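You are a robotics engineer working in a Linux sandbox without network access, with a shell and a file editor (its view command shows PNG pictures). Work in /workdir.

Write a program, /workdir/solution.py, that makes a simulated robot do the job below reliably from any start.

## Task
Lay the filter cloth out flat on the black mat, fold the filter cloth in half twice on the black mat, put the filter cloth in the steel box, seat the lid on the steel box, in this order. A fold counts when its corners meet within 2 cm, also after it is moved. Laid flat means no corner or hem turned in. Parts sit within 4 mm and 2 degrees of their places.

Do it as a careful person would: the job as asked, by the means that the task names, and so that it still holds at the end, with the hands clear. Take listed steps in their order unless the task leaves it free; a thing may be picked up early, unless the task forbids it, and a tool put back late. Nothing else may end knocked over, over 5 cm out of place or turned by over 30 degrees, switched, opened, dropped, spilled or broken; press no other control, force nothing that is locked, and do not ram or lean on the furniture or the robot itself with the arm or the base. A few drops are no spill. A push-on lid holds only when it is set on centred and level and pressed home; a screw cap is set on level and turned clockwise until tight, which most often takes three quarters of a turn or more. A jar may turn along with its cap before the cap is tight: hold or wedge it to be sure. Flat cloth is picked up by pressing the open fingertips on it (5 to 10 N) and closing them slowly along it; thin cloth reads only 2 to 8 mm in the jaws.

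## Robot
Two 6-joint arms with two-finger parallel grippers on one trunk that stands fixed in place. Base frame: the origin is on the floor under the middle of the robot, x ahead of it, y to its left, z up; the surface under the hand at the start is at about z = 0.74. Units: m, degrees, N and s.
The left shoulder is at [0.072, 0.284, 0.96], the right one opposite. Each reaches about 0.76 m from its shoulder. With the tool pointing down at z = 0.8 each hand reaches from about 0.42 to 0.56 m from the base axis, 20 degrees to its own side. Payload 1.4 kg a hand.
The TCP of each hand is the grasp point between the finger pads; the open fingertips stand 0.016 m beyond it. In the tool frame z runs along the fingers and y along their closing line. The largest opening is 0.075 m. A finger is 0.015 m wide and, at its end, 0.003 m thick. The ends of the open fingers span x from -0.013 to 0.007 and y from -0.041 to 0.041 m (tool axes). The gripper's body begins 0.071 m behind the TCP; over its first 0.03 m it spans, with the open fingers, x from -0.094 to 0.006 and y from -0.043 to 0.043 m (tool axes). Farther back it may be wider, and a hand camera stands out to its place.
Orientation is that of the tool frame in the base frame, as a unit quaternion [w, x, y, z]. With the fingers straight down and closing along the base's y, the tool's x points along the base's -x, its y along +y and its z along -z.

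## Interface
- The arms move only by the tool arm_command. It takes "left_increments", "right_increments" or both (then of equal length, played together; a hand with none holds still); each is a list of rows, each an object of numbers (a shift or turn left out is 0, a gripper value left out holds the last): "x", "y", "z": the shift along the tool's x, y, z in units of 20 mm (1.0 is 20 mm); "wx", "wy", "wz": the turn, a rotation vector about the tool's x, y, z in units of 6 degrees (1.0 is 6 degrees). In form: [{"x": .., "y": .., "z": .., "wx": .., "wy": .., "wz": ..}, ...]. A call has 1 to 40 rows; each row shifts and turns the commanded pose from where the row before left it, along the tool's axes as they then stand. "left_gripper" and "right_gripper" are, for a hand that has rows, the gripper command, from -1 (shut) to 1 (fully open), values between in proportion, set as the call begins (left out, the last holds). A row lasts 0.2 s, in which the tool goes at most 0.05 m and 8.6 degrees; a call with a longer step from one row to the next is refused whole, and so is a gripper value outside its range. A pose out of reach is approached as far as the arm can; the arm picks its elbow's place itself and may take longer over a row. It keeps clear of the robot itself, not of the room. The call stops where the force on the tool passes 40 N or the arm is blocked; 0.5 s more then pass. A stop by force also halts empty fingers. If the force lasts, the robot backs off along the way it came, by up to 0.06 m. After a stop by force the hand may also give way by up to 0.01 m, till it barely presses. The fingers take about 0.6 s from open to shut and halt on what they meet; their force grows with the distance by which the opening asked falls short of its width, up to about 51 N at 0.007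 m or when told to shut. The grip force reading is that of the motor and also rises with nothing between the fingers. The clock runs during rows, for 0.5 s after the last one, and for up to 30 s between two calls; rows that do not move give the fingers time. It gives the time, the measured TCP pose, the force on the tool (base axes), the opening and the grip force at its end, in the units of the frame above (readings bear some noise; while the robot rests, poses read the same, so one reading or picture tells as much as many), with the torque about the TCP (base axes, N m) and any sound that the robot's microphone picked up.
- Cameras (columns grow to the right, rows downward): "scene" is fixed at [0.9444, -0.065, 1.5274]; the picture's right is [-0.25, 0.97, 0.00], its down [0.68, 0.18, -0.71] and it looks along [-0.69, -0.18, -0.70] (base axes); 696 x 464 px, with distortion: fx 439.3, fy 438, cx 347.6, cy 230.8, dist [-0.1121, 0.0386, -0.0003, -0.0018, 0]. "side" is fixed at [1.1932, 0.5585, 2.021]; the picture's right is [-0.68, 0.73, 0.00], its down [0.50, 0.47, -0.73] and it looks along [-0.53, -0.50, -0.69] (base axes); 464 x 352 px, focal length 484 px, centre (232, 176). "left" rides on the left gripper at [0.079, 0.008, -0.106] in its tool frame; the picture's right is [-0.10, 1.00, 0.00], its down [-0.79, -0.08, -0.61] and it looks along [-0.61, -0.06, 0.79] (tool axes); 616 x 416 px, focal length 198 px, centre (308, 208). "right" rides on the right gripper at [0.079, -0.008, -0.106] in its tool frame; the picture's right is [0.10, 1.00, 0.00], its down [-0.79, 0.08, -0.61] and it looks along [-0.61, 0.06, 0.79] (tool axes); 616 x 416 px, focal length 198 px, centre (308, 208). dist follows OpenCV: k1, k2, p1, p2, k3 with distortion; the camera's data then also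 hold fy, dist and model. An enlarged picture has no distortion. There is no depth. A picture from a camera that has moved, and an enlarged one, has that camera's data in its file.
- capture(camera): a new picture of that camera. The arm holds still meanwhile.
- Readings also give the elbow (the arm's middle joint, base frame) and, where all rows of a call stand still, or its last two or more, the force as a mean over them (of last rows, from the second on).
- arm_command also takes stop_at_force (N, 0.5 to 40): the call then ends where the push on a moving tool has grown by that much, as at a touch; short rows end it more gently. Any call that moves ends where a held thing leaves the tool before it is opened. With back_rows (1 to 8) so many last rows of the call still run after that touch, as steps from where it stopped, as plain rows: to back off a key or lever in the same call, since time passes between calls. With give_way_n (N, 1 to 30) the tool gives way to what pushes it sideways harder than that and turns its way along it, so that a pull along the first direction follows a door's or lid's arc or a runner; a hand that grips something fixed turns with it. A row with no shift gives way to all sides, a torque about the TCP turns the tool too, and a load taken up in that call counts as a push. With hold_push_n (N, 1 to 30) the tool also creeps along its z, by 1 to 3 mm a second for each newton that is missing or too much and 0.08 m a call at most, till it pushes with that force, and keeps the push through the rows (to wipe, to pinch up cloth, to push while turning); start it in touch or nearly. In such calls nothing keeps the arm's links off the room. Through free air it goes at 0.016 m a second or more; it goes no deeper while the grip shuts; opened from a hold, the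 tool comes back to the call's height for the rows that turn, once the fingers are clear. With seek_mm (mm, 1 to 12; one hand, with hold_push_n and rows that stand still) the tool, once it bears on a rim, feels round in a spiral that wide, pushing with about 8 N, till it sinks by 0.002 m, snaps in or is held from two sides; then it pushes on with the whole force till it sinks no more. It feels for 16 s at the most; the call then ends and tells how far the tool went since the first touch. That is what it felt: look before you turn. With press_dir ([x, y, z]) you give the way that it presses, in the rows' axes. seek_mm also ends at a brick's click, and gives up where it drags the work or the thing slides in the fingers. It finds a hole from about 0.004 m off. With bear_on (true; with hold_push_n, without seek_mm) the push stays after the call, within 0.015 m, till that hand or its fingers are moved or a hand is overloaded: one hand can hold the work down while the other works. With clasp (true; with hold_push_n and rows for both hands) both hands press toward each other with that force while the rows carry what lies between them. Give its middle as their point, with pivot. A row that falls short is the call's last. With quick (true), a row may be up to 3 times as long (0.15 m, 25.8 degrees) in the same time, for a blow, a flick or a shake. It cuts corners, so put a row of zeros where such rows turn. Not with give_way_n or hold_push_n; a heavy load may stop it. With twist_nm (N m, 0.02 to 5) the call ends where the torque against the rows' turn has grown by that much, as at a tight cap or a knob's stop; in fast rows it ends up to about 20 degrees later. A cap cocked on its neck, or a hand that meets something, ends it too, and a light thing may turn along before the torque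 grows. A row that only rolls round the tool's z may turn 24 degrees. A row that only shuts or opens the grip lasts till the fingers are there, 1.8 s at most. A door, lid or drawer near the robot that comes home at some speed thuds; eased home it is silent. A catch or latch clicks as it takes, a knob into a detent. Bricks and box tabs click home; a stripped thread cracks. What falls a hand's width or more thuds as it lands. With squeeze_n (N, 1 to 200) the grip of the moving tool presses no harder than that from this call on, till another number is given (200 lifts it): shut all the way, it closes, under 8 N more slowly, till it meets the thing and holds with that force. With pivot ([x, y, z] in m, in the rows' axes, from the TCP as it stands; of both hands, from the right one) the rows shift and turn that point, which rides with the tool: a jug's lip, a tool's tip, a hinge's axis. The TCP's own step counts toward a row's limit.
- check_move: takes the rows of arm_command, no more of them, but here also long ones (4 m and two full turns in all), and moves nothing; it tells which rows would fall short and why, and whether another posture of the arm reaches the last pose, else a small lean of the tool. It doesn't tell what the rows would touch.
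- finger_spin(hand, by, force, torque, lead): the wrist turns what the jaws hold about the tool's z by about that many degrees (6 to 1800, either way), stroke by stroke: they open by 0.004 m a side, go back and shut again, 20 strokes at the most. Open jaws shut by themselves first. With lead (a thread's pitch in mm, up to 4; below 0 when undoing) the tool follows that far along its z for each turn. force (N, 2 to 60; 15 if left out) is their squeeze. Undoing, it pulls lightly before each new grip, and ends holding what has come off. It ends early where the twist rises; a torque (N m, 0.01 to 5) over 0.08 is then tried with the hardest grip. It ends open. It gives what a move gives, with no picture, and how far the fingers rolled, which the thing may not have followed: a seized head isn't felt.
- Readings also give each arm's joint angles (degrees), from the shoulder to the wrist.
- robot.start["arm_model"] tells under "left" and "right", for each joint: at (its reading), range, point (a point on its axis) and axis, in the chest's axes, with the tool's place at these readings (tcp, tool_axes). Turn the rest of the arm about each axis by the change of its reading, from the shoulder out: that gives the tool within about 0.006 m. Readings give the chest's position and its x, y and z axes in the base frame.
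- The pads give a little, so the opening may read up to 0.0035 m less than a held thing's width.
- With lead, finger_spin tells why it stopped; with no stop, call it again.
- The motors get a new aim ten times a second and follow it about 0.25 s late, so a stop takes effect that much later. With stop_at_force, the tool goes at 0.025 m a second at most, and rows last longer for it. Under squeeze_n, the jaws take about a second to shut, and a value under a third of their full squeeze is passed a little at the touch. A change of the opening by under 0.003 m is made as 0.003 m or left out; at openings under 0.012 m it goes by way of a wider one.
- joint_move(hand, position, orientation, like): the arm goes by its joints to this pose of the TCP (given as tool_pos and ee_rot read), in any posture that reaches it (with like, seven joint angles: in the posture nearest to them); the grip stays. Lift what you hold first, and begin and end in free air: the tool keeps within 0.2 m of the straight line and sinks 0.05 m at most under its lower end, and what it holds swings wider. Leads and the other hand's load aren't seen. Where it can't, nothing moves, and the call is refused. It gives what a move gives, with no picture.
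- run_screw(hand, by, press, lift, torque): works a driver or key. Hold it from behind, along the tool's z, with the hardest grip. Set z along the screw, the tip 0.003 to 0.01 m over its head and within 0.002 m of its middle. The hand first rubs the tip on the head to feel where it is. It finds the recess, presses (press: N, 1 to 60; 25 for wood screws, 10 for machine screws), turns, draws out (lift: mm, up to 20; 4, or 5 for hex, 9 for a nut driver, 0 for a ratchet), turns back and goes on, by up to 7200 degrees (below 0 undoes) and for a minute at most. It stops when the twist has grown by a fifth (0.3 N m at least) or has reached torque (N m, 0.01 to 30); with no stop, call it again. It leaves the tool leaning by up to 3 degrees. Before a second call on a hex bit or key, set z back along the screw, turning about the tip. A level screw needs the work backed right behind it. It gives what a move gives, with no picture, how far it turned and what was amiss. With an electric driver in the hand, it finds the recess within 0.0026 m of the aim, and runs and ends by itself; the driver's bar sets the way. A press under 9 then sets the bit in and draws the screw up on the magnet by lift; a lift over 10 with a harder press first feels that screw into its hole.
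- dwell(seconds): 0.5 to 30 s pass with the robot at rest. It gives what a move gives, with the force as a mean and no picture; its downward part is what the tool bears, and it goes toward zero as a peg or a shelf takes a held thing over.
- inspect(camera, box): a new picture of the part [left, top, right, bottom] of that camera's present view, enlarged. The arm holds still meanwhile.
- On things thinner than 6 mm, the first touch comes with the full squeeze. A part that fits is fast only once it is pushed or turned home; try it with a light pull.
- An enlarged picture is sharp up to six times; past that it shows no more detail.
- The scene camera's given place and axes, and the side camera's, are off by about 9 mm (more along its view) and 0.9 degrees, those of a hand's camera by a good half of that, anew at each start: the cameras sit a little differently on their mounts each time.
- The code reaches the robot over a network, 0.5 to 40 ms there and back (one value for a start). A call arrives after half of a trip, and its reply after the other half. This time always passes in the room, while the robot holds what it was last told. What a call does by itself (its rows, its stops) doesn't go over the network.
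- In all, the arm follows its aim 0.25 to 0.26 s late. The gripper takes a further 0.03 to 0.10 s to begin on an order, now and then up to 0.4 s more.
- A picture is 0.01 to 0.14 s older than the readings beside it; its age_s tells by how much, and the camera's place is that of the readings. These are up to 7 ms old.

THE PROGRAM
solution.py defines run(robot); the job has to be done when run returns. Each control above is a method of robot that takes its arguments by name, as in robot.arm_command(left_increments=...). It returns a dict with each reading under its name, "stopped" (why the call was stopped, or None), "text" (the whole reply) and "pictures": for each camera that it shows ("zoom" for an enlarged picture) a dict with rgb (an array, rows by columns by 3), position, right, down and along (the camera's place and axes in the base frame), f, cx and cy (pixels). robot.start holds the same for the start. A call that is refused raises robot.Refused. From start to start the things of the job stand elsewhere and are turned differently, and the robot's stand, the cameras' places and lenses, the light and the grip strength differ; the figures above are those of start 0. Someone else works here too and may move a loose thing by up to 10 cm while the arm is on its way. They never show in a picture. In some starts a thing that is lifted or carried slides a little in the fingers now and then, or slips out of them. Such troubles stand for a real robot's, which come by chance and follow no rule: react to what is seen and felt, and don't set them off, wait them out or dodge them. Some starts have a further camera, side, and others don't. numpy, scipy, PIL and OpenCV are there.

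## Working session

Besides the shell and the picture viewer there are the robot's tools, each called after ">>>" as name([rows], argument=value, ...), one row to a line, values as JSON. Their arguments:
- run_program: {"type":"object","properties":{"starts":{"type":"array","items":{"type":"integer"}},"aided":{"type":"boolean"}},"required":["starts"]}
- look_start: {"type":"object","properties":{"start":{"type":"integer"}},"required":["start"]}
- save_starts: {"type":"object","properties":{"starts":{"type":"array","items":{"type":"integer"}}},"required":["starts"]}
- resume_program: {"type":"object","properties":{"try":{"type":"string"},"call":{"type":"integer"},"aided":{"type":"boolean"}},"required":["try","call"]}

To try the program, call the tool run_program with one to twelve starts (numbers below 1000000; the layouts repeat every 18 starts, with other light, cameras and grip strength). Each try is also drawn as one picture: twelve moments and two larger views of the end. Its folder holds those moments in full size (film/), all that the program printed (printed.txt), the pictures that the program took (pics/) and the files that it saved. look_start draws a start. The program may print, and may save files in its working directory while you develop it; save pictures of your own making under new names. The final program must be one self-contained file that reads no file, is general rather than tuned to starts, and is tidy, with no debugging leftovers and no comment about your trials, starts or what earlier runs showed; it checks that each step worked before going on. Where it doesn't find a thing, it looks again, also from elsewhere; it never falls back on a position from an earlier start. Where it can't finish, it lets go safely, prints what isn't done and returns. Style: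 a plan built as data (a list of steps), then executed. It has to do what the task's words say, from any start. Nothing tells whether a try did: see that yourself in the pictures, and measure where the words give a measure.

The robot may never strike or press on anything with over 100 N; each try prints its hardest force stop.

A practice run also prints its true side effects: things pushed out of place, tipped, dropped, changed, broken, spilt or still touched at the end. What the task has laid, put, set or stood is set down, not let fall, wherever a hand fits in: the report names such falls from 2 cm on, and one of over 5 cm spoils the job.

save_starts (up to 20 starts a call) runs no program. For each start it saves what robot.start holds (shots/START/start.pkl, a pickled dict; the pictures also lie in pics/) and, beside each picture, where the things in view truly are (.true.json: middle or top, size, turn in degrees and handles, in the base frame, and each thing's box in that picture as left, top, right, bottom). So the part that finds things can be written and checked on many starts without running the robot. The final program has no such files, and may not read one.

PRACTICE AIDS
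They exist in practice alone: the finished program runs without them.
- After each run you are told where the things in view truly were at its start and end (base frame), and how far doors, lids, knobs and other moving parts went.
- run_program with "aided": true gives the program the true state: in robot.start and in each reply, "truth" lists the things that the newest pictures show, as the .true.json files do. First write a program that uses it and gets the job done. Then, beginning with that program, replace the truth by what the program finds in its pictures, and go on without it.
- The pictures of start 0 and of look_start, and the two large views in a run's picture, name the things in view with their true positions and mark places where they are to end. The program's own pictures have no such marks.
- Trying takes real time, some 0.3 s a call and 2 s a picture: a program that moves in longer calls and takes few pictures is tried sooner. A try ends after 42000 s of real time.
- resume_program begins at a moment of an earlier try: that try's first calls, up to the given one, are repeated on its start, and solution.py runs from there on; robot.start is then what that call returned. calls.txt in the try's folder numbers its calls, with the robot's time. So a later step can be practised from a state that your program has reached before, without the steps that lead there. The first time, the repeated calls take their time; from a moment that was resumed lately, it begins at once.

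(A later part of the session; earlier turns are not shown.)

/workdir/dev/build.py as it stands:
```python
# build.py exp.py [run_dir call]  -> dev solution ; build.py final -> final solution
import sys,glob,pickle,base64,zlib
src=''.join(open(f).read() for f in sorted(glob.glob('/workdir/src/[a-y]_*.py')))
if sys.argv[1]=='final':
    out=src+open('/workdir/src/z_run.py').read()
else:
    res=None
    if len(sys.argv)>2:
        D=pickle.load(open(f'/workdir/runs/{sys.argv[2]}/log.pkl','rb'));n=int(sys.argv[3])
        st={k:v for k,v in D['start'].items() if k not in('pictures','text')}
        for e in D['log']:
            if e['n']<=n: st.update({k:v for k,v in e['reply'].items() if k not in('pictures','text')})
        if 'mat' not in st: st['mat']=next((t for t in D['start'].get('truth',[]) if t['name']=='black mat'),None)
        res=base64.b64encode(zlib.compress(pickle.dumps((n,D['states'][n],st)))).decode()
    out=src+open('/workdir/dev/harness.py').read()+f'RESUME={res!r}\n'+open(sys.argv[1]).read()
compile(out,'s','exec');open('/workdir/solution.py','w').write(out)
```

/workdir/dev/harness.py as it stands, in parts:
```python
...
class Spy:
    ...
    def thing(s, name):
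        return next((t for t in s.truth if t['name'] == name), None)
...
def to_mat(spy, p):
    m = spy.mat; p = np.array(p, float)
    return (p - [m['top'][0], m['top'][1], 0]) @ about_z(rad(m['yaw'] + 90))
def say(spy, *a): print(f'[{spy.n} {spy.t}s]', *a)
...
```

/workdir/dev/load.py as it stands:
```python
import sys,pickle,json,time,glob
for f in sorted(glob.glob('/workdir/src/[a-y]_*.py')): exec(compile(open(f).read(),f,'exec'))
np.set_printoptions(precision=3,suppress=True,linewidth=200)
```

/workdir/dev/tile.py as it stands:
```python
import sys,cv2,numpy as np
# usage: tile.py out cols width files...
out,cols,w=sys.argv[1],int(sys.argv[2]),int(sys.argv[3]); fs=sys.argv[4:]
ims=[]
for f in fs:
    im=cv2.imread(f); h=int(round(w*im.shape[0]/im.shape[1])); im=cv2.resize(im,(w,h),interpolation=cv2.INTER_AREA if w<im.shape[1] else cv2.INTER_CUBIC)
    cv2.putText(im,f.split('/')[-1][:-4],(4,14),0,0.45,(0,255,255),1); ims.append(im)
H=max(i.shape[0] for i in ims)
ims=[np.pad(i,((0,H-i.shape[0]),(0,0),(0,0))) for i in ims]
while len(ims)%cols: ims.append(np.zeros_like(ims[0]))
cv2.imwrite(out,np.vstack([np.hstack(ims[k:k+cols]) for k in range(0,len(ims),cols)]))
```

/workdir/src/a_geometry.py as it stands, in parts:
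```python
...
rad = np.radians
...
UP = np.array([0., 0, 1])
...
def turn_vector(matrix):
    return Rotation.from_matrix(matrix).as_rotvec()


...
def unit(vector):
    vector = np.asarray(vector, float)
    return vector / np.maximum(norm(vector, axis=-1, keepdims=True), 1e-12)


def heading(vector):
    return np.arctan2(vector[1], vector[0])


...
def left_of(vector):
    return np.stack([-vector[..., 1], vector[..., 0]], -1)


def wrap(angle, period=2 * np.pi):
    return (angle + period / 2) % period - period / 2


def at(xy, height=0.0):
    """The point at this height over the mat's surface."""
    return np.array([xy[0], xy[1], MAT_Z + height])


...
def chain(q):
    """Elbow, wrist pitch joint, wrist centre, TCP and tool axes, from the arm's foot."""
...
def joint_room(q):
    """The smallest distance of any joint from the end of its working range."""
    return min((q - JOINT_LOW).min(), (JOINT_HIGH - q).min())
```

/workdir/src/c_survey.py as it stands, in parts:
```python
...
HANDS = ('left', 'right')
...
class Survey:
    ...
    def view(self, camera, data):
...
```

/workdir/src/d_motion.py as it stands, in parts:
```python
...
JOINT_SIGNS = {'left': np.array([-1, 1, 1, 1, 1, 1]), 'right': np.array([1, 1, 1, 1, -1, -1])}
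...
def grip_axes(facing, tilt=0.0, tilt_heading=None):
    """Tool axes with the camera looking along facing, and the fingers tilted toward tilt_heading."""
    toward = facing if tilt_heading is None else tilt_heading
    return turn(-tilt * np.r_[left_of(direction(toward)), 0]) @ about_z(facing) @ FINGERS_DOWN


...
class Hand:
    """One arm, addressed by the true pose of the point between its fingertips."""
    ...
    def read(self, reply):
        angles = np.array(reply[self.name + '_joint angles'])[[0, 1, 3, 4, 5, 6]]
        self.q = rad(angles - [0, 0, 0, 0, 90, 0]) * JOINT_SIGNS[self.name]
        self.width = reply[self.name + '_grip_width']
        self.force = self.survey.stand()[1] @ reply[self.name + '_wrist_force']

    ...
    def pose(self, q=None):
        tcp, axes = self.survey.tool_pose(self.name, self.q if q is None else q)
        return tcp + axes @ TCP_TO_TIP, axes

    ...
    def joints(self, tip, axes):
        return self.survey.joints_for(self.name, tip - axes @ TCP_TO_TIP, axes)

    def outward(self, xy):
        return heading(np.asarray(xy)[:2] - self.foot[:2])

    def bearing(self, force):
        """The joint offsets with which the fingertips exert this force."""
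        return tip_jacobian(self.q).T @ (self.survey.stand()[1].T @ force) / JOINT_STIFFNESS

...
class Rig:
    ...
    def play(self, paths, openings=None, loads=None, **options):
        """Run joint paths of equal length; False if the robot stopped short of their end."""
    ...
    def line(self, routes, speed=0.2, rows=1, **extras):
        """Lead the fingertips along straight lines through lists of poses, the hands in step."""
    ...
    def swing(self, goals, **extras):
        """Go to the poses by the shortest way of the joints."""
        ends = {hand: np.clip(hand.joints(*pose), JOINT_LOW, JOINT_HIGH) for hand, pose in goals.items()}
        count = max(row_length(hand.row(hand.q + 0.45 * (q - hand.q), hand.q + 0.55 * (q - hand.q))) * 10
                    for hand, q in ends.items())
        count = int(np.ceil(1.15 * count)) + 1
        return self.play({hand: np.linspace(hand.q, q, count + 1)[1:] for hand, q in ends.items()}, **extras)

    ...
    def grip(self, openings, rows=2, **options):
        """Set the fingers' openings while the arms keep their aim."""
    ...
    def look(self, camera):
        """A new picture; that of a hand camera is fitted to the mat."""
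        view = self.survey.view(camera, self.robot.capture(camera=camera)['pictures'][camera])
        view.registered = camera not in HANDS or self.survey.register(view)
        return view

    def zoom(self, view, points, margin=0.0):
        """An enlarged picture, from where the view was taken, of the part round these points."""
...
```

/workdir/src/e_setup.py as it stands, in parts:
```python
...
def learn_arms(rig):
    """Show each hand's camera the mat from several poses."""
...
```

>>> run_program(starts=[3,5], aided=true)

```text
start 3: the program ran to its end; ended at 51 s after 55 calls; force stops 0; side effects: filter cloth is still touched; picture: runs/004_start3/film.png
truly, at the start (base frame, m): filter cloth middle [0.426, 0.22, 0.758], its own corners [[0.47, 0.3, 0.743], [0.491, 0.154, 0.742], [0.448, 0.093, 0.743], [0.374, 0.223, 0.744]], 27% lying open; black mat top [0.53, -0.07, 0.742], turned -90.0 degrees; cloth box top [0.43, -0.387, 0.744], turned -90.0 degrees; steel lid middle [0.705, -0.352, 0.758], turned -28.0 degrees; steel box middle [0.43, -0.387, 0.765], turned -90.0 degrees
truly, at the end (base frame, m): filter cloth middle [0.474, 0.038, 0.988], its own corners [[0.455, 0.111, 0.78], [0.509, -0.035, 0.91], [0.482, 0.02, 1.205], [0.414, -0.011, 0.933]], 11% lying open; black mat top [0.53, -0.07, 0.742], turned -90.0 degrees; cloth box top [0.43, -0.387, 0.744], turned -90.0 degrees; steel lid middle [0.705, -0.352, 0.758], turned -28.0 degrees; steel box middle [0.43, -0.387, 0.765], turned -90.0 degrees
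1 -2.829  1.504] F [-4.3 -1.8 19.6] w 0.03 aim-q [-0.2  5.4  0.9 -5.6  0.8 -0.5]
[19 20.8s] press 12 right tip [-124.134 -101.01   742.673] err [-4.134 -1.01   0.673] F [-4.2 -4.3 26.9] w 0.03 aim-q [ 0.3  7.2  2.1 -7.5  0.7 -0.4]
[22 22.2s] up right tip [-115.934 -100.676  796.235] err [ 4.066 -0.676  4.235] F [-0.7  0.2 -2.6] w 0.0304 aim-q [-0.2 -0.9 -0.6  1.   1.   0.8]
[23 24.0s] above right tip [ 49.994 -99.594 773.329] err [-0.006  0.406  1.329] F [-7.8 -1.1  1.3] w 0.0304 aim-q [-0.5  1.8 -1.9 -0.6  1.  -0.6]
[24 24.9s] settled right tip [ 50.264 -99.821 773.561] err [0.264 0.179 1.561] F [-7.2 -0.7  1.7] w 0.0304 aim-q [-0.6  1.6 -1.4  1.4  1.   0.7]
[25 25.8s] settled right tip [  49.373 -100.932  773.595] err [-0.627 -0.932  1.595] F [-8.4 -0.7  0.9] w 0.0304 aim-q [-0.6  1.6 -1.3  1.   1.  -0.9]
[26 27.4s] touch right tip [  46.397 -102.77   748.657] err [-3.603 -2.77   6.657] F [-2.5 -0.3  7.1] w 0.0304 aim-q [-0.3  2.7  0.3 -2.1  0.8 -0.7]
[27 28.5s] press 4 right tip [ 45.072 -99.704 747.722] err [-4.928  0.296  5.722] F [-7.9 -2.1 13.7] w 0.03 aim-q [ 0.2  5.2  0.4 -0.2  0.8  1. ]
[28 29.7s] press 8 right tip [  44.828 -103.242  745.438] err [-5.172 -3.242  3.438] F [-7.8 -1.8 20.7] w 0.03 aim-q [-0.2  7.5  2.9  1.5  0.7  1. ]
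[29 30.8s] press 12 right tip [  37.853 -101.582  736.273] err [-12.147  -1.582  -5.727] F [ 1.  -0.8 29.9] w 0.03 aim-q [ 0.2 10.1  5.5  4.6  0.7  1.1]
[32 32.8s] up right tip [  48.351 -101.456  787.507] err [-1.649 -1.456 -4.493] F [-0.2  0.2 -1.7] w 0.0304 aim-q [-0.3 -2.  -0.8  0.8  0.9  0.8]
[34 35.5s] [[-0.06   0.37   0.743]
 [-0.039  0.224  0.742]
 [-0.082  0.163  0.743]
 [-0.156  0.293  0.744]]
[36 39.3s] above left tip [-84.165 173.055 771.266] err [-0.8    2.172 -0.734] F [-5.2  3.3  0.4] w 0.0402 aim-q [-0.5  1.5 -1.7  1.5 -1.   0.9]
[40 41.9s] press left tip [-88.079 175.299 745.003] err [-4.713  4.417  3.003] F [-3.7  1.7 16.1] w 0.0402 aim-q [-0.5  5.5  0.2 -3.   0.2 -0.9]
[43 45.3s] shut left tip [-88.355 181.289 745.327] err [-5.352 10.548  2.812] F [-2.2  3.2 17.8] w 0.002 aim-q [-0.6  5.4  0.4 -3.8 -1.   0.4]
[46 46.6s] lift left tip [-82.833 171.262 780.703] err [ 0.532  0.379 -1.297] F [-1.2  1.6 -2.5] w 0.002 aim-q [-0.5 -1.5 -1.1  1.4 -1.3  1. ]
[49 51.0s] high left tip [ -48.697  101.058 1218.542] err [ 1.303  1.058 -3.458] F [ 2.   0.2 -1.6] w 0.002 aim-q [-0.4 -1.7 -0.9 -1.8 -1.4 -1. ]
[55 51.0s] [[-0.075  0.18   0.78 ]
 [-0.021  0.034  0.911]
 [-0.048  0.09   1.205]
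 [-0.116  0.059  0.933]]

start 5: the program ran to its end; ended at 52 s after 52 calls; force stops 0; side effects: none; picture: runs/004_start5/film.png
truly, at the start (base frame, m): filter cloth middle [0.428, 0.245, 0.755], its own corners [[0.451, 0.319, 0.742], [0.494, 0.209, 0.741], [0.464, 0.128, 0.743], [0.287, 0.281, 0.741]], 29% lying open; black mat top [0.48, -0.02, 0.742], turned -90.0 degrees; cloth box top [0.38, -0.337, 0.744], turned -90.0 degrees; steel lid middle [0.647, -0.348, 0.757], turned 171.0 degrees; steel box middle [0.38, -0.337, 0.765], turned -90.0 degrees
truly, at the end (base frame, m): filter cloth middle [0.428, 0.245, 0.755], its own corners [[0.451, 0.319, 0.742], [0.494, 0.209, 0.741], [0.464, 0.128, 0.743], [0.287, 0.281, 0.741]], 29% lying open; black mat top [0.48, -0.02, 0.742], turned -90.0 degrees; cloth box top [0.38, -0.337, 0.744], turned -90.0 degrees; steel lid middle [0.647, -0.348, 0.757], turned 171.0 degrees; steel box middle [0.38, -0.337, 0.765], turned -90.0 degrees
s 12 right tip [-126.653 -103.451  745.03 ] err [-6.653 -3.451  3.03 ] F [ 2.  -1.7 30.4] w 0.0302 aim-q [  0.4   7.3   3.1 -10.1  -0.9  -1.1]
[20 20.6s] up right tip [-117.713  -98.066  793.664] err [2.287 1.934 1.664] F [-0.6 -0.5 -1.7] w 0.0304 aim-q [ 0.5 -1.1 -1.   1.5 -1.  -0.6]
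[21 22.3s] above right tip [  49.576 -102.154  770.875] err [-0.424 -2.154 -1.125] F [-7.4 -1.9  1.2] w 0.0304 aim-q [-0.1  1.2 -1.1 -1.5  0.6 -0.8]
[22 23.3s] settled right tip [ 50.493 -99.534 772.574] err [0.493 0.466 0.574] F [-1.7 -1.3 -1.8] w 0.0304 aim-q [ 0.4 -1.2 -1.2 -1.1 -0.9 -0.7]
[22 23.3s] settled right tip [ 50.493 -99.534 772.574] err [0.493 0.466 0.574] F [-1.7 -1.3 -1.8] w 0.0304 aim-q [ 0.4 -1.2 -1.2 -1.1 -0.9 -0.7]
[23 24.8s] touch right tip [ 48.089 -99.71  750.56 ] err [-1.911  0.29   8.56 ] F [-3.3  0.1  8.4] w 0.0302 aim-q [ 0.3  2.4  1.3 -2.8 -0.9  0.8]
[24 25.9s] press 4 right tip [  47.727 -103.13   749.825] err [-2.273 -3.13   7.825] F [-3.2 -1.3 17. ] w 0.0302 aim-q [-0.2  5.2  2.8 -1.1 -0.7  0.6]
[25 27.0s] press 8 right tip [  44.662 -101.331  748.669] err [-5.338 -1.331  6.669] F [-3.9 -1.2 25.9] w 0.0302 aim-q [ 0.3  8.   4.   0.7 -0.5 -1. ]
[26 28.2s] press 12 right tip [  43.982 -104.446  744.208] err [-6.018 -4.446  2.208] F [-9.7 -3.7 31.2] w 0.0302 aim-q [-0.2 10.   3.5  2.  -0.3 -1.1]
[29 30.1s] up right tip [ 47.193 -98.47  787.67 ] err [-2.807  1.53  -4.33 ] F [ 0.5 -1.3 -3.3] w 0.0304 aim-q [ 0.2 -1.7 -1.4  1.3 -0.6 -0.5]
[31 32.9s] [[-0.029  0.339  0.742]
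 [ 0.014  0.229  0.741]
 [-0.016  0.148  0.743]
 [-0.193  0.301  0.741]]
[33 36.8s] above left tip [-19.229 157.619 771.98 ] err [-0.876  1.972 -0.02 ] F [-6.2  1.5  0.9] w 0.0401 aim-q [ 0.2  1.5 -1.3 -1.4 -0.9 -0.8]
[37 39.3s] press left tip [-22.729 158.593 745.405] err [-4.376  2.947  3.405] F [-6.9  2.8 16.1] w 0.0401 aim-q [ 0.3  5.4  0.3 -3.5  0.4  0.6]
[40 45.8s] shut left tip [-26.586 165.551 744.912] err [-8.603  9.935  2.533] F [-5.2  2.8 17.5] w 0.0006 aim-q [-0.1  5.1  0.6 -5.1 -0.3  0.7]
[43 47.5s] !! ['stopped in row 3 (left hand): the held thing left the tool; the commanded pose is now the measured one']
[43 47.5s] lift left tip [-16.066 156.292 778.743] err [0. 0. 0.] F [-0.1 -0.4 -0.8] w 0.0 aim-q [0. 0. 0. 0. 0. 0.]
[46 51.7s] high left tip [ -51.37   102.135 1216.029] err [-1.37   2.135 -5.971] F [ 2.6 -1.4  3.4] w 0.0 aim-q [-0.5 -1.4  1.  -2.4 -1.1 -0.9]
[52 51.7s] [[-0.029  0.339  0.742]
 [ 0.014  0.229  0.741]
 [-0.016  0.148  0.743]
 [-0.193  0.301  0.741]]
```

```bash
cd /workdir; head -12 runs/004_start3/printed.txt; ls runs/004_start3/pics | grep png | tr '\n' ' '; P=runs/004_start3/pics; Q=runs/004_start5/pics; python3 dev/tile.py dev/t.png 3 500 $(ls $P/*zoom.png | sed -n '1,8p') $(ls $Q/*zoom.png | sed -n '3,6p')
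```

```text
left [True, True, True, True] True
right [True, True, True, True] True
[12 11.6s] ready
[12 11.6s] swing left tip [-80.257 257.253 990.296] err [-0.335  1.478 -2.512] F [ 5.  -2.9  2. ] w 0.0749 aim-q [ 0.3 -1.4  0.8 -1.1 -1.   1.1]
[12 11.6s] swing right tip [ -68.184 -201.584  990.953] err [-1.096 -1.22  -0.72 ] F [3.8 1.5 1.4] w 0.0749 aim-q [-0.4 -1.2  1.  -1.4  1.1 -1.2]
[13 14.2s] above right tip [-119.681  -99.987  770.99 ] err [ 0.319  0.013 -1.01 ] F [-4.8 -2.4  0.9] w 0.0304 aim-q [ 0.3  1.  -1.   1.2  1.2 -0.8]
[14 15.1s] settled right tip [-120.697 -102.708  771.978] err [-0.697 -2.708 -0.022] F [ 5.3  1.8 -1.2] w 0.0304 aim-q [-0.1 -1.5  1.3  0.7  1.1 -0.7]
[15 16.1s] settled right tip [-121.721 -100.654  769.935] err [-1.721 -0.654 -2.065] F [ 4.4  1.4 -1.4] w 0.0304 aim-q [ 0.3 -1.5  0.8 -1.1  1.1  0.6]
[16 17.4s] touch right tip [-123.273 -103.068  744.825] err [-3.273 -3.068  2.825] F [-0.8 -0.4  7.3] w 0.03 aim-q [-0.2  1.9  0.7 -2.   1.1 -0.8]
[17 18.5s] press 4 right tip [-123.503 -100.764  744.712] err [-3.503 -0.764  2.712] F [-6.3 -3.7 13. ] w 0.03 aim-q [ 0.3  3.6 -0.1 -4.   0.9 -0.6]
[18 19.7s] press 8 right tip [-123.531 -102.829  743.504] err [-3.531 -2.829  1.504] F [-4.3 -1.8 19.6] w 0.03 aim-q [-0.2  5.4  0.9 -5.6  0.8 -0.5]
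[19 20.8s] press 12 right tip [-124.134 -101.01   742.673] err [-4.134 -1.01   0.673] F [-4.2 -4.3 26.9] w 0.03 aim-q [ 0.3  7.2  2.1 -7.5  0.7 -0.4]
000_left.png 000_right.png 000_scene.png 000_side.png 002_left.png 003_right.png 006_left.png 007_right.png 009_left.png 010_right.png 013_left.png 014_right.png 023_scene.png 024_zoom.png 034_scene.png 035_zoom.png 038_scene.png 041_left.png 042_zoom.png 046_left.png 047_zoom.png 049_left.png 050_zoom.png 053_left.png 054_zoom.png 056_scene.png 057_zoom.png 058_side.png 059_zoom.png 060_left.png 061_right.png 
```

View /workdir/dev/t.png

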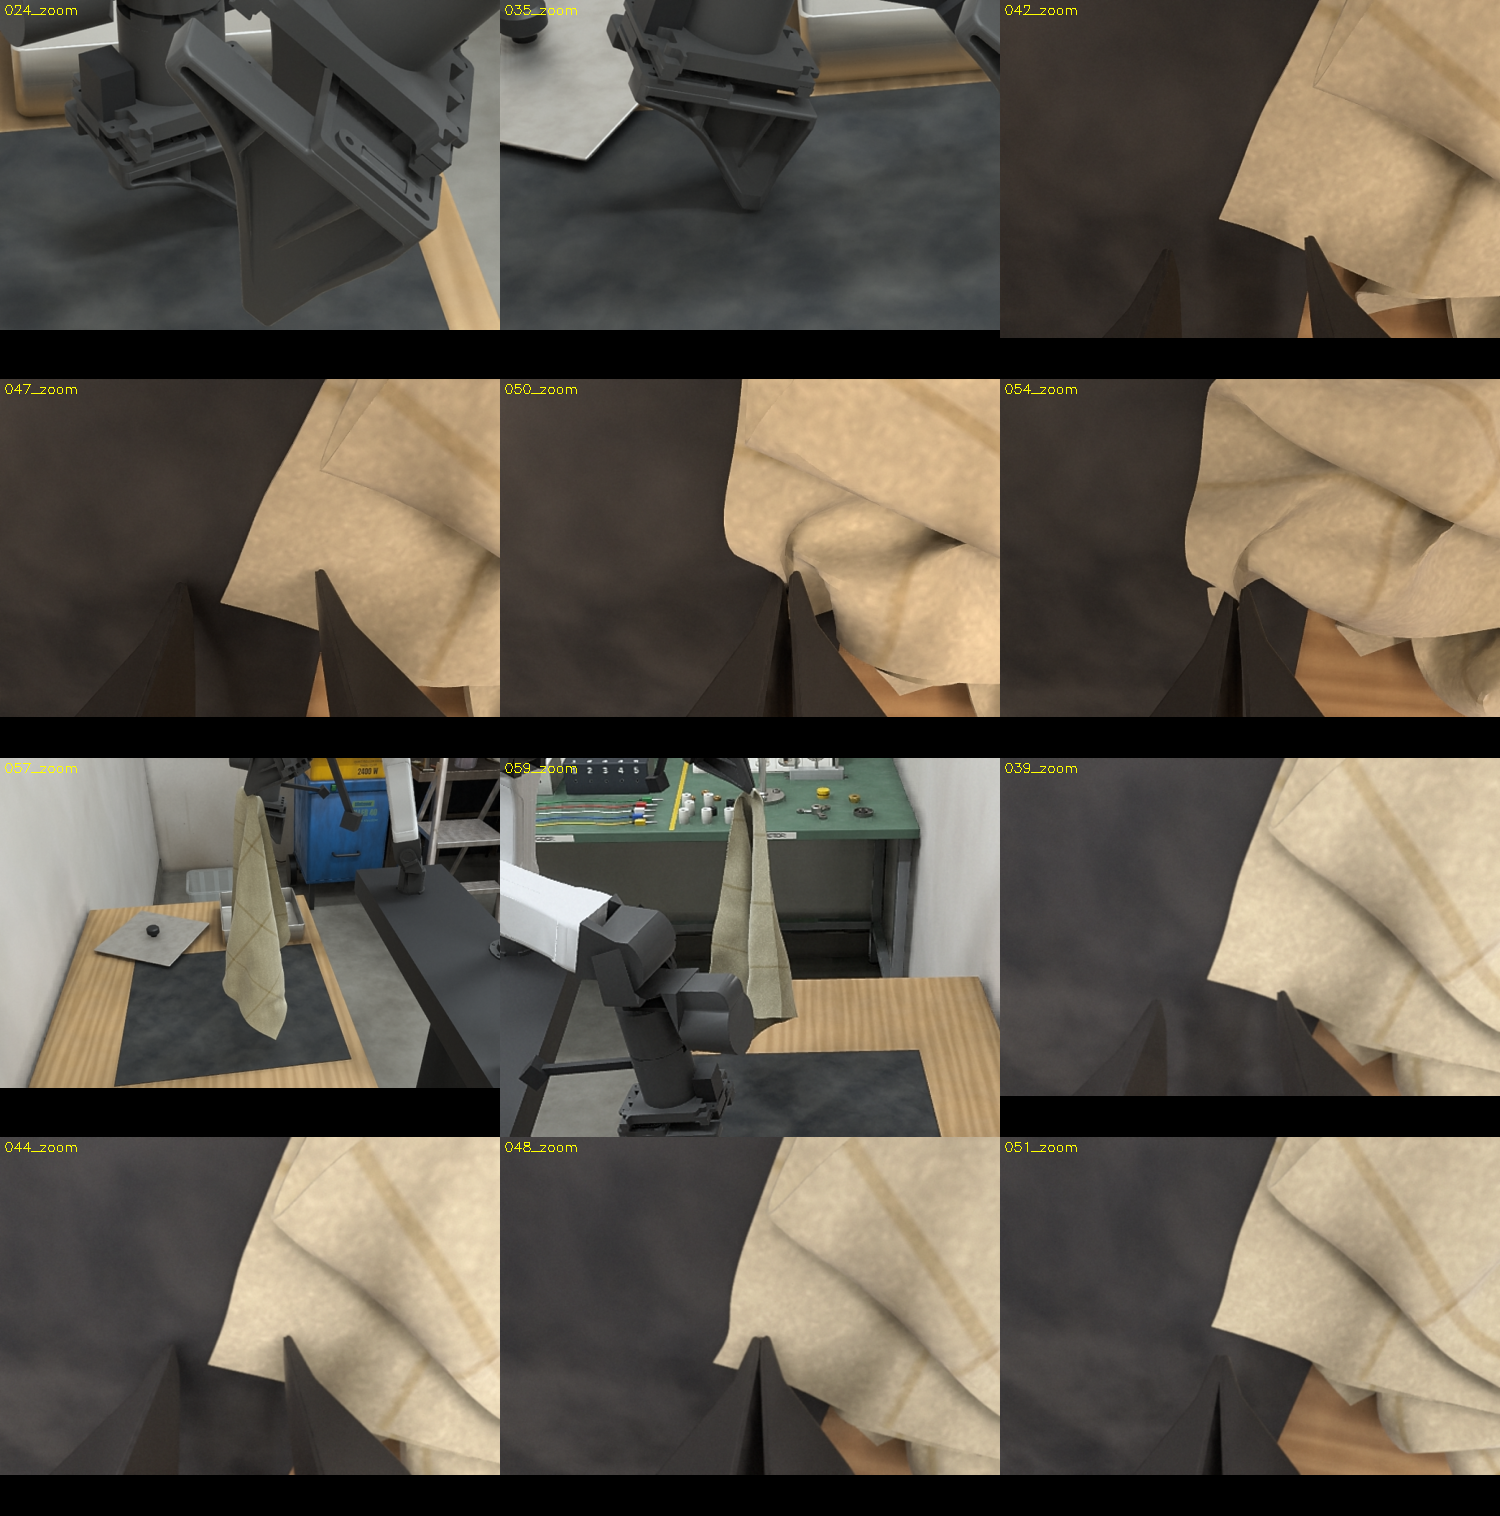

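```bash
cd /workdir; cat > dev/an12.py <<'E'
exec(open('/workdir/dev/load.py').read())
np.set_printoptions(precision=2)
def full_jac(q):
    p,A=chain(q)[3:];J=[]
    for e in np.eye(6):
        p2,A2=chain(q+1e-5*e)[3:];J.append(np.r_[p2-p,turn_vector(A2@A.T)]/1e-5)
    return np.array(J).T
X=[];Y=[]
for st in(3,5):
    D=pickle.load(open(f'runs/004_start{st}/log.pkl','rb'))
    for e in D['log']:
        if e['name']!='arm_command':continue
        r=e['reply']
        for i,h in enumerate(HANDS):
            q=rad(np.array(r[h+'_joint angles'])[[0,1,3,4,5,6]]-[0,0,0,0,90,0])*JOINT_SIGNS[h]
            if h+'_increments' not in e['args'] or r['stopped']: continue
            J=full_jac(q);F=np.array(r[h+'_wrist_force']);T=np.array(r[h+'_torque'])
            X.append(e['aims'][i]-q);Y.append([-J.T@np.r_[F,T],-J.T@np.r_[F,-T]])
            if st==3 and h=='right' and 15<e['n']<31: print(e['n'],np.degrees(X[-1]),Y[-1][0],F,T)
X=np.array(X);Y=np.array(Y)
for k in(0,1):
  for j in range(6):
    c=np.polyfit(X[:,j],Y[:,k,j],1);print(k,j,c,np.std(Y[:,k,j]-np.polyval(c,X[:,j])).round(2))
E
python3 dev/an12.py
```

```text
16 [-0.23  1.87  0.72 -1.99  1.08 -0.75] [-0.03  2.44  0.9  -0.46 -0.06 -0.07] [-0.8 -0.4  7.3] [ 0.08 -0.05  0.07]
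17 [ 0.27  3.59 -0.14 -3.97  0.9  -0.64] [ 0.44  3.22 -0.57 -2.18  0.04 -0.06] [-6.3 -3.7 13. ] [ 0.18 -0.08  0.01]
18 [-0.23  5.41  0.86 -5.63  0.79 -0.52] [ 0.03  6.06  1.48 -1.84 -0.15 -0.04] [-4.3 -1.8 19.6] [ 0.2  -0.12  0.04]
19 [ 0.27  7.18  2.14 -7.55  0.7  -0.4 ] [ 0.89  8.54  2.4  -2.29  0.04 -0.14] [-4.2 -4.3 26.9] [ 0.4  -0.14  0.04]
22 [-0.15 -0.91 -0.63  1.05  0.98  0.77] [-0.15 -0.95 -0.63  0.02 -0.04  0.03] [-0.7  0.2 -2.6] [ 0.   -0.07 -0.01]
23 [-0.48  1.78 -1.86 -0.59  1.03 -0.6 ] [-0.44 -0.84 -2.35 -1.87 -0.08  0.01] [-7.8 -1.1  1.3] [-0.1   0.09  0.  ]
24 [-0.57  1.58 -1.36  1.41  1.03  0.7 ] [-0.46 -0.33 -1.82 -1.51 -0.13  0.15] [-7.2 -0.7  1.7] [ 0.01 -0.07 -0.11]
25 [-0.55  1.58 -1.26  1.01  1.03 -0.9 ] [-0.69 -0.93 -2.43 -1.82 -0.17  0.06] [-8.4 -0.7  0.9] [-0.03 -0.1  -0.02]
26 [-0.33  2.65  0.3  -2.13  0.83 -0.65] [-0.18  2.93  1.01 -0.29  0.08 -0.07] [-2.5 -0.3  7.1] [-0.2   0.1   0.02]
27 [ 0.22  5.2   0.4  -0.2   0.8   1.02] [ 0.17  5.26  1.06 -1.09  0.04  0.11] [-7.9 -2.1 13.7] [ 0.   -0.02 -0.12]
28 [-0.18  7.53  2.88  1.47  0.7   1.04] [ 0.14  8.79  3.07 -0.69  0.1   0.17] [-7.8 -1.8 20.7] [-0.09 -0.05 -0.21]
29 [ 0.22 10.05  5.52  4.57  0.66  1.06] [ 0.67 15.    8.5   1.77  0.14  0.11] [ 1.  -0.8 29.9] [ 0.02  0.02 -0.14]
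0 0 [36.89  0.03] 0.31
0 1 [65.74  0.05] 1.6
0 2 [74.97  0.16] 0.69
0 3 [ 8.34 -0.31] 1.02
0 4 [ 2.45 -0.01] 0.13
0 5 [4.82 0.01] 0.08
1 0 [42.6   0.04] 0.31
1 1 [64.37  0.07] 1.55
1 2 [72.71  0.15] 0.71
1 3 [ 9.05 -0.32] 1.08
1 4 [-3.76  0.07] 0.26
1 5 [-3.42  0.01] 0.08
```

```bash
cd /workdir; sed -i 's/^JOINT_STIFFNESS = .*/JOINT_STIFFNESS = np.array([80., 80, 80, 10, 10, 10])/' src/d_motion.py; sed -i 's/^TCP_TO_TIP = .*/TCP_TO_TIP = np.array([-0.001, 0, 0.0185])/' src/a_geometry.py
cat > dev/xl.py <<'E'
def show(spy,h,tag): say(spy,tag,h.name,'tip',(h.tip*1e3).round(1),'err',((h.tip-h.pose(h.goal)[0])*1e3).round(1),'F',h.force.round(1),'w',h.width)
def reach_axes(h,tip,facing=None,least=0,room=rad(4)):
    way=h.outward(tip)
    for tilt in rad(np.arange(least,95,2)):
        if facing is None: A=grip_axes(way,tilt)
        else:
            f=way+wrap(facing-way,np.pi); A=grip_axes(f,tilt)
        if joint_room(h.joints(tip,A))>room: return A
    return None
def pinch(spy,rig,jobs,force=6,squeeze=30,pics=False,rows=5):
    # jobs: hand -> (xy, axes, opening)
    def low(A): return 0.007*abs(A[2,0])
    rig.line({h:[(at(xy,.025),A)] for h,(xy,A,o) in jobs.items()},openings={h:j[2] for h,j in jobs.items()})
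    rig.line({h:[(at(xy,.002+low(A)),A)] for h,(xy,A,o) in jobs.items()},speed=.05)
    rig.play({h:[h.goal]*2 for h in jobs},loads={h:h.bearing(-force*UP) for h in jobs})
    for h in jobs:
        show(spy,h,'press')
        if pics: rig.zoom(rig.survey.view(h.name,spy.capture(camera=h.name)['pictures'][h.name]),[h.tip],.05)
    rig.grip({h:0 for h in jobs},rows=rows,squeeze_n=squeeze)
    for h in jobs: show(spy,h,'shut')
    rig.line({h:[(at(xy,.03),A)] for h,(xy,A,o) in jobs.items()},speed=.1)
    for h in jobs:
        show(spy,h,'lift')
        if pics: rig.zoom(rig.survey.view(h.name,spy.capture(camera=h.name)['pictures'][h.name]),[h.tip],.05)
    return all(h.width>.0011 for h in jobs)
def corners(spy,rig):
    for cam in('scene','side'):
        rig.look(cam)
        if spy.thing('filter cloth'): break
    return to_mat(spy,spy.thing('filter cloth')['own_corners']),to_mat(spy,spy.thing('filter cloth')['centre'])
def park(rig,hands):
    rig.swing({h:(at((-.2,.36 if h.name=='left' else -.36),.27),grip_axes(-.6 if h.name=='left' else .6,rad(15))) for h in hands})
E
cat dev/xl.py > dev/x2.py; cat >> dev/x2.py <<'E'
def experiment(spy,rig,resumed):
    learn_arms(rig); L,R=rig.hands
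    park(rig,[R])
    for k in range(3):
        C,mid=corners(spy,rig); c=C[2]; inward=unit(mid[:2]-c[:2]); op=(.025,.035,.045)[k]; xy=c[:2]+inward*(.006+op/2)
        A=reach_axes(L,at(xy),heading(left_of(inward)))
        if k==0: rig.line({L:[(at(xy,.15),A)]},openings={L:op})
        if pinch(spy,rig,{L:(xy,A,op)},pics=True): break
    else: return
    P=lambda xy,h:(at(xy,h),reach_axes(L,at(xy,h)))
    for k,(x0,x1) in enumerate(((-.05,-.05),(.05,-.12))):
        rig.line({L:[P((-.05,.1),.22),P((x0,-.12),.44)]}); 
        rig.line({L:[P((x0,-.05),.36),P((x1,.22),.07),P((x1,.25),.02)]},speed=.15); show(spy,L,'laid')
        for cam in('scene','side'): rig.zoom(rig.look(cam),[at((-.05,0))],.22)
        rig.look('right'); say(spy,corners(spy,rig)[0].round(3).tolist())
E
python3 dev/build.py dev/x2.py
```

```text
(no output)
```

>>> run_program(starts=[2,5,6,8,15,16], aided=true)

```text
start 2: the program ran to its end; ended at 43 s after 40 calls; force stops 0; side effects: filter cloth is still touched; picture: runs/005_start2/film.png
truly, at the start (base frame, m): filter cloth middle [0.433, 0.255, 0.755], its own corners [[0.466, 0.332, 0.743], [0.505, 0.214, 0.741], [0.466, 0.142, 0.741], [0.308, 0.277, 0.741]], 27% lying open; black mat top [0.53, -0.07, 0.742], turned -90.0 degrees; cloth box top [0.43, -0.387, 0.744], turned -90.0 degrees; steel lid middle [0.683, -0.403, 0.757], turned -106.0 degrees; steel box middle [0.43, -0.387, 0.765], turned -90.0 degrees
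truly, at the end (base frame, m): filter cloth middle [0.519, 0.023, 0.75], its own corners [[0.68, -0.102, 0.744], [0.477, -0.088, 0.743], [0.396, 0.168, 0.759], [0.498, -0.046, 0.743]], 43% lying open; black mat top [0.53, -0.07, 0.742], turned -90.0 degrees; cloth box top [0.43, -0.387, 0.744], turned -90.0 degrees; steel lid middle [0.683, -0.403, 0.757], turned -106.0 degrees; steel box middle [0.43, -0.387, 0.765], turned -90.0 degrees
left [True, True, True, True] True
right [True, True, True, True] True
[18 20.2s] press left tip [-69.5 228.8 743.3] err [-0.3 -1.  -0.7] F [-7.9  2.2  7.4] w 0.0252
[21 22.6s] shut left tip [-68.6 228.3 743.7] err [ 0.6 -1.4 -0.3] F [-6.5  1.9  8.6] w 0.0016
[22 23.7s] lift left tip [-70.8 230.2 768.1] err [-1.6  0.4 -3.9] F [-0.3 -0.7 -4. ] w 0.0016
[26 32.8s] laid left tip [-51.9 252.2 762.2] err [-1.9  2.2  0.2] F [ 1.6 -1.4  1.2] w 0.0016
[32 32.8s] [[-0.038, -0.066, 0.743], [-0.109, -0.044, 0.767], [-0.064, 0.238, 0.755], [-0.139, 0.009, 0.744]]
[34 42.6s] laid left tip [-121.1  251.4  762.9] err [-1.1  1.4  0.9] F [ 0.5 -0.4  2.5] w 0.0016
[40 42.6s] [[0.15, -0.032, 0.744], [-0.053, -0.018, 0.743], [-0.134, 0.238, 0.759], [-0.032, 0.024, 0.743]]

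start 5: the program ran to its end; ended at 65 s after 60 calls; force stops 0; side effects: filter cloth is still touched; picture: runs/005_start5/film.png
truly, at the start (base frame, m): filter cloth middle [0.428, 0.245, 0.755], its own corners [[0.451, 0.319, 0.742], [0.494, 0.209, 0.741], [0.464, 0.128, 0.743], [0.287, 0.281, 0.741]], 29% lying open; black mat top [0.48, -0.02, 0.742], turned -90.0 degrees; cloth box top [0.38, -0.337, 0.744], turned -90.0 degrees; steel lid middle [0.647, -0.348, 0.757], turned 171.0 degrees; steel box middle [0.38, -0.337, 0.765], turned -90.0 degrees
truly, at the end (base frame, m): filter cloth middle [0.452, 0.066, 0.749], its own corners [[0.576, -0.093, 0.743], [0.479, -0.014, 0.757], [0.363, 0.218, 0.752], [0.451, -0.021, 0.743]], 38% lying open; black mat top [0.48, -0.02, 0.742], turned -90.0 degrees; cloth box top [0.38, -0.337, 0.744], turned -90.0 degrees; steel lid middle [0.647, -0.348, 0.757], turned 171.0 degrees; steel box middle [0.38, -0.337, 0.765], turned -90.0 degrees
left [True, True, True, True] True
right [True, True, True, True] True
[18 20.5s] press left tip [-22.9 167.2 743.6] err [-1.5  1.5 -0.4] F [-6.2  1.8  6.6] w 0.0255
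[21 26.8s] shut left tip [-22.4 166.5 743.4] err [-0.9  0.8 -0.6] F [-7.9  2.   8.7] w 0.0
[22 28.0s] lift left tip [-23.3 164.3 764.2] err [-1.8 -1.3 -7.8] F [ 1.   0.2 -3.3] w 0.0
[28 31.2s] press left tip [-23.  171.6 742.8] err [-0.9  1.2 -1.2] F [-8.1  3.   6.9] w 0.035
[31 37.6s] shut left tip [-21.7 170.9 743.4] err [ 0.4  0.5 -0.6] F [-8.1  1.6  7.6] w 0.0
[32 38.7s] lift left tip [-21.2 171.8 767.6] err [ 0.9  1.4 -4.4] F [-0.2 -0.4 -2.9] w 0.0
[38 42.0s] press left tip [-26.9 179.2 743. ] err [-1.5  1.  -1. ] F [ 1.  -0.7  9.5] w 0.0445
[41 45.4s] shut left tip [-26.7 179.5 742.6] err [-1.3  1.3 -1.4] F [ 4.  -1.4 10.6] w 0.0023
[42 46.5s] lift left tip [-26.5 178.9 767.6] err [-1.1  0.7 -4.4] F [-0.9 -0.1 -3.4] w 0.0023
[46 55.0s] laid left tip [-55.5 251.8 761.4] err [-5.5  1.8 -0.6] F [-0.  -0.9  2.1] w 0.0021
[52 55.0s] [[-0.011, -0.056, 0.745], [-0.049, -0.028, 0.75], [-0.049, 0.238, 0.752], [-0.095, -0.008, 0.743]]
[54 64.9s] laid left tip [-123.6  249.5  760.9] err [-3.6 -0.5 -1.1] F [ 0.7 -0.8  2.3] w 0.0021
[60 64.9s] [[0.096, -0.073, 0.743], [-0.001, 0.006, 0.757], [-0.117, 0.238, 0.752], [-0.029, -0.001, 0.743]]

start 6: the program ran to its end; ended at 63 s after 60 calls; force stops 0; side effects: filter cloth is still touched; picture: runs/005_start6/film.png
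truly, at the start (base frame, m): filter cloth middle [0.353, 0.289, 0.758], its own corners [[0.412, 0.364, 0.743], [0.411, 0.233, 0.743], [0.376, 0.162, 0.743], [0.263, 0.355, 0.741]], 29% lying open; black mat top [0.43, 0.03, 0.742], turned -90.0 degrees; cloth box top [0.33, -0.287, 0.744], turned -90.0 degrees; steel lid middle [0.618, -0.231, 0.758], turned -104.0 degrees; steel box middle [0.33, -0.287, 0.765], turned -90.0 degrees
truly, at the end (base frame, m): filter cloth middle [0.399, 0.11, 0.752], its own corners [[0.525, -0.052, 0.743], [0.483, 0.076, 0.763], [0.317, 0.268, 0.754], [0.354, 0.043, 0.743]], 33% lying open; black mat top [0.43, 0.03, 0.742], turned -90.0 degrees; cloth box top [0.33, -0.287, 0.744], turned -90.0 degrees; steel lid middle [0.618, -0.231, 0.758], turned -104.0 degrees; steel box middle [0.33, -0.287, 0.765], turned -90.0 degrees
left [True, True, True, True] True
right [True, True, True, True] True
[18 20.0s] press left tip [-62.5 154.6 741.4] err [-5.2  4.4 -2.6] F [-5.7  2.8  6.5] w 0.025
[21 26.4s] shut left tip [-61.8 152.8 741.3] err [-4.5  2.6 -2.7] F [-5.8  0.9  7.7] w 0.0
[22 27.5s] lift left tip [-56.9 149.2 771.4] err [ 0.4 -1.  -0.6] F [-0.1  1.4 -2.3] w 0.0
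[28 30.9s] press left tip [-57.1 156.3 743.8] err [ 0.9  1.2 -0.2] F [-2.6 -1.4  0.9] w 0.035
[31 33.8s] shut left tip [-55.5 156.7 743.5] err [ 2.5  1.5 -0.5] F [-2.7  0.4  0.1] w 0.0
[32 35.0s] lift left tip [-57.4 153.6 769.9] err [ 0.7 -1.6 -2.1] F [ 0.   1.  -3.9] w 0.0
[38 39.0s] press left tip [-62.4 162.3 741.6] err [-3.5  2.2 -2.4] F [-5.5  0.1  6.2] w 0.0443
[41 42.4s] shut left tip [-63.3 163.4 741.5] err [-4.5  3.3 -2.5] F [-3.4  0.5  5.1] w 0.0022
[42 43.5s] lift left tip [-59.8 160.4 772.6] err [-1.   0.3  0.6] F [ 0.1  0.4 -3. ] w 0.0022
[46 52.6s] laid left tip [-53.8 251.  759.4] err [-3.8  1.  -2.6] F [ 0.5 -1.2  1.7] w 0.0022
[52 52.6s] [[0.002, -0.072, 0.743], [-0.034, -0.026, 0.749], [-0.043, 0.238, 0.751], [-0.119, 0.009, 0.743]]
[54 62.6s] laid left tip [-125.5  251.2  760.2] err [-5.5  1.2 -1.8] F [-0.3  0.   2.7] w 0.0022
[60 62.6s] [[0.095, -0.082, 0.743], [0.053, 0.046, 0.763], [-0.113, 0.238, 0.754], [-0.076, 0.013, 0.743]]

start 8: the program ran to its end; ended at 47 s after 44 calls; force stops 0; side effects: none; picture: runs/005_start8/film.png
truly, at the start (base frame, m): filter cloth middle [0.433, 0.312, 0.757], its own corners [[0.473, 0.395, 0.742], [0.509, 0.26, 0.744], [0.479, 0.2, 0.743], [0.339, 0.329, 0.741]], 28% lying open; black mat top [0.48, 0.03, 0.742], turned -90.0 degrees; cloth box top [0.38, -0.287, 0.744], turned -90.0 degrees; steel lid middle [0.678, -0.251, 0.758], turned -132.0 degrees; steel box middle [0.38, -0.287, 0.765], turned -90.0 degrees
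truly, at the end (base frame, m): filter cloth middle [0.434, 0.311, 0.757], its own corners [[0.473, 0.395, 0.742], [0.512, 0.263, 0.741], [0.479, 0.207, 0.745], [0.338, 0.329, 0.741]], 27% lying open; black mat top [0.48, 0.03, 0.742], turned -90.0 degrees; cloth box top [0.38, -0.287, 0.744], turned -90.0 degrees; steel lid middle [0.678, -0.251, 0.758], turned -132.0 degrees; steel box middle [0.38, -0.287, 0.765], turned -90.0 degrees
left [True, True, True, True] True
right [True, True, True, True] True
[18 19.9s] press left tip [-10.2 187.8 744.4] err [-2.1  0.7  0.4] F [-8.5  2.   7.3] w 0.0255
[21 26.3s] shut left tip [ -8.5 186.2 744.3] err [-0.5 -1.   0.3] F [-6.5  2.5  8.2] w 0.0008
[22 27.4s] !! ['stopped in row 3 (left hand): the held thing left the tool; the commanded pose is now the measured one']
[22 27.4s] lift left tip [ -8.7 188.1 768.4] err [0. 0. 0.] F [ 0.1 -0.3 -1.7] w 0.0004
[28 30.8s] press left tip [-10.6 192.9 744.7] err [-1.7  1.1  0.7] F [-7.5  0.8  6.4] w 0.0353
[31 37.2s] shut left tip [-11.  193.8 744.4] err [-2.   2.1  0.4] F [-4.9 -0.2  6.7] w 0.0004
[32 38.4s] !! ['stopped in row 3 (left hand): the held thing left the tool; the commanded pose is now the measured one']
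[32 38.4s] lift left tip [-10.6 190.3 769.8] err [0. 0. 0.] F [-1.4  0.4 -2.6] w 0.0
[38 41.7s] press left tip [-13.  197.3 744.2] err [-0.4 -1.1  0.2] F [-8.9  1.4  8.5] w 0.0445
[41 45.3s] shut left tip [-11.  196.7 744.4] err [ 1.6 -1.8  0.4] F [-4.5  1.7  7.9] w 0.0
[42 46.6s] !! ['stopped in row 3 (left hand): the held thing left the tool; the commanded pose is now the measured one']
[42 46.6s] lift left tip [-12.7 198.7 770.6] err [0. 0. 0.] F [-0.4 -0.3 -2.9] w 0.0

start 15: the program ran to its end; ended at 55 s after 50 calls; force stops 0; side effects: filter cloth is still touched; picture: runs/005_start15/film.png
truly, at the start (base frame, m): filter cloth middle [0.392, 0.264, 0.757], its own corners [[0.423, 0.333, 0.742], [0.46, 0.213, 0.741], [0.408, 0.143, 0.741], [0.335, 0.298, 0.741]], 22% lying open; black mat top [0.48, -0.07, 0.742], turned -90.0 degrees; cloth box top [0.38, -0.387, 0.744], turned -90.0 degrees; steel lid middle [0.644, -0.39, 0.757], turned 85.0 degrees; steel box middle [0.38, -0.387, 0.765], turned -90.0 degrees
truly, at the end (base frame, m): filter cloth middle [0.46, 0.023, 0.753], its own corners [[0.562, -0.118, 0.743], [0.418, -0.065, 0.743], [0.357, 0.168, 0.758], [0.427, -0.038, 0.743]], 33% lying open; black mat top [0.48, -0.07, 0.742], turned -90.0 degrees; cloth box top [0.38, -0.387, 0.744], turned -90.0 degrees; steel lid middle [0.644, -0.39, 0.757], turned 85.0 degrees; steel box middle [0.38, -0.387, 0.765], turned -90.0 degrees
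left [True, True, True, True] True
right [True, True, True, True] True
[18 20.7s] press left tip [-76.8 233.1 739.6] err [-2.4  1.7 -4.4] F [-6.9  1.6  6.2] w 0.0253
[21 27.1s] shut left tip [-76.4 233.5 740. ] err [-2.   2.1 -4. ] F [-4.9  0.4  6.6] w 0.0
[22 28.4s] lift left tip [-73.1 229.5 771.4] err [ 1.3 -1.8 -0.6] F [ 1.1  0.1 -3.6] w 0.0
[28 31.9s] press left tip [-77.5 231.8 739.9] err [-2.   0.4 -4.1] F [-5.2  2.5  6.3] w 0.035
[31 34.7s] shut left tip [-76.8 231.6 740.1] err [-1.3  0.2 -3.9] F [-4.7  2.7  7.4] w 0.002
[32 35.8s] lift left tip [-73.1 230.5 771.1] err [ 2.4 -0.8 -0.9] F [ 0.5  0.1 -2.6] w 0.002
[36 45.0s] laid left tip [-54.6 250.7 760.2] err [-4.6  0.7 -1.8] F [ 1.3 -0.4  1.7] w 0.002
[42 45.0s] [[0.023, -0.066, 0.744], [-0.125, -0.004, 0.743], [-0.051, 0.237, 0.757], [-0.086, 0.057, 0.743]]
[44 55.0s] laid left tip [-122.4  251.4  761.1] err [-2.4  1.4 -0.9] F [ 0.5 -0.3  1.3] w 0.002
[50 55.0s] [[0.082, -0.048, 0.743], [-0.062, 0.005, 0.743], [-0.123, 0.238, 0.758], [-0.053, 0.032, 0.743]]

start 16: the program ran to its end; ended at 66 s after 60 calls; force stops 0; side effects: filter cloth is still touched; picture: runs/005_start16/film.png
truly, at the start (base frame, m): filter cloth middle [0.434, 0.249, 0.758], its own corners [[0.468, 0.357, 0.743], [0.511, 0.201, 0.761], [0.49, 0.14, 0.741], [0.357, 0.204, 0.741]], 29% lying open; black mat top [0.53, -0.07, 0.742], turned -90.0 degrees; cloth box top [0.43, -0.387, 0.744], turned -90.0 degrees; steel lid middle [0.686, -0.363, 0.758], turned -103.0 degrees; steel box middle [0.43, -0.387, 0.765], turned -90.0 degrees
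truly, at the end (base frame, m): filter cloth middle [0.484, 0.019, 0.75], its own corners [[0.6, -0.161, 0.743], [0.449, -0.072, 0.743], [0.416, 0.165, 0.753], [0.498, -0.049, 0.743]], 37% lying open; black mat top [0.53, -0.07, 0.742], turned -90.0 degrees; cloth box top [0.43, -0.387, 0.744], turned -90.0 degrees; steel lid middle [0.686, -0.363, 0.758], turned -103.0 degrees; steel box middle [0.43, -0.387, 0.765], turned -90.0 degrees
left [True, True, True, True] True
right [True, True, True, True] True
[18 20.2s] press left tip [-51.4 228.6 744.1] err [-3.   2.1  0.1] F [-5.3  0.5  8.1] w 0.0253
[21 26.6s] shut left tip [-49.1 226.9 744.1] err [-0.7  0.4  0.1] F [-7.5  3.   8.7] w 0.0
[22 27.7s] lift left tip [-48.7 227.2 768.2] err [-0.2  0.8 -3.8] F [ 0.6  0.4 -3.1] w 0.0
[28 31.1s] press left tip [-49.3 227.9 743.8] err [-2.2  0.1 -0.2] F [-9.6  1.9  8.7] w 0.0349
[31 37.4s] shut left tip [-48.4 227.  744.2] err [-1.3 -0.8  0.2] F [-5.5  0.6  7.6] w 0.0
[32 39.0s] !! ['stopped in row 3 (left hand): the held thing left the tool; the commanded pose is now the measured one']
[32 39.0s] lift left tip [-47.7 226.1 765.7] err [0. 0. 0.] F [ 0.3  0.1 -0.4] w 0.0
[38 42.4s] press left tip [-47.5 230.3 744.2] err [-1.7  1.3  0.2] F [-9.2  1.5  7.3] w 0.045
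[41 45.5s] shut left tip [-45.8 230.3 744. ] err [-0.   1.3  0. ] F [-2.9  0.3  8.2] w 0.0022
[42 46.6s] lift left tip [-46.7 228.6 766.3] err [-0.9 -0.3 -5.7] F [-1.3 -0.  -3.2] w 0.0022
[46 56.2s] laid left tip [-55.3 251.5 760.4] err [-5.3  1.5 -1.6] F [ 0.  -0.6  1.8] w 0.0022
[52 56.2s] [[-0.016, -0.131, 0.743], [-0.141, 0.01, 0.743], [-0.047, 0.233, 0.751], [-0.111, 0.038, 0.743]]
[54 66.2s] laid left tip [-125.8  251.9  761.3] err [-5.8  1.9 -0.7] F [-1.1 -0.6  1.5] w 0.0022
[60 66.2s] [[0.07, -0.091, 0.743], [-0.081, -0.002, 0.743], [-0.114, 0.235, 0.753], [-0.032, 0.021, 0.743]]
```

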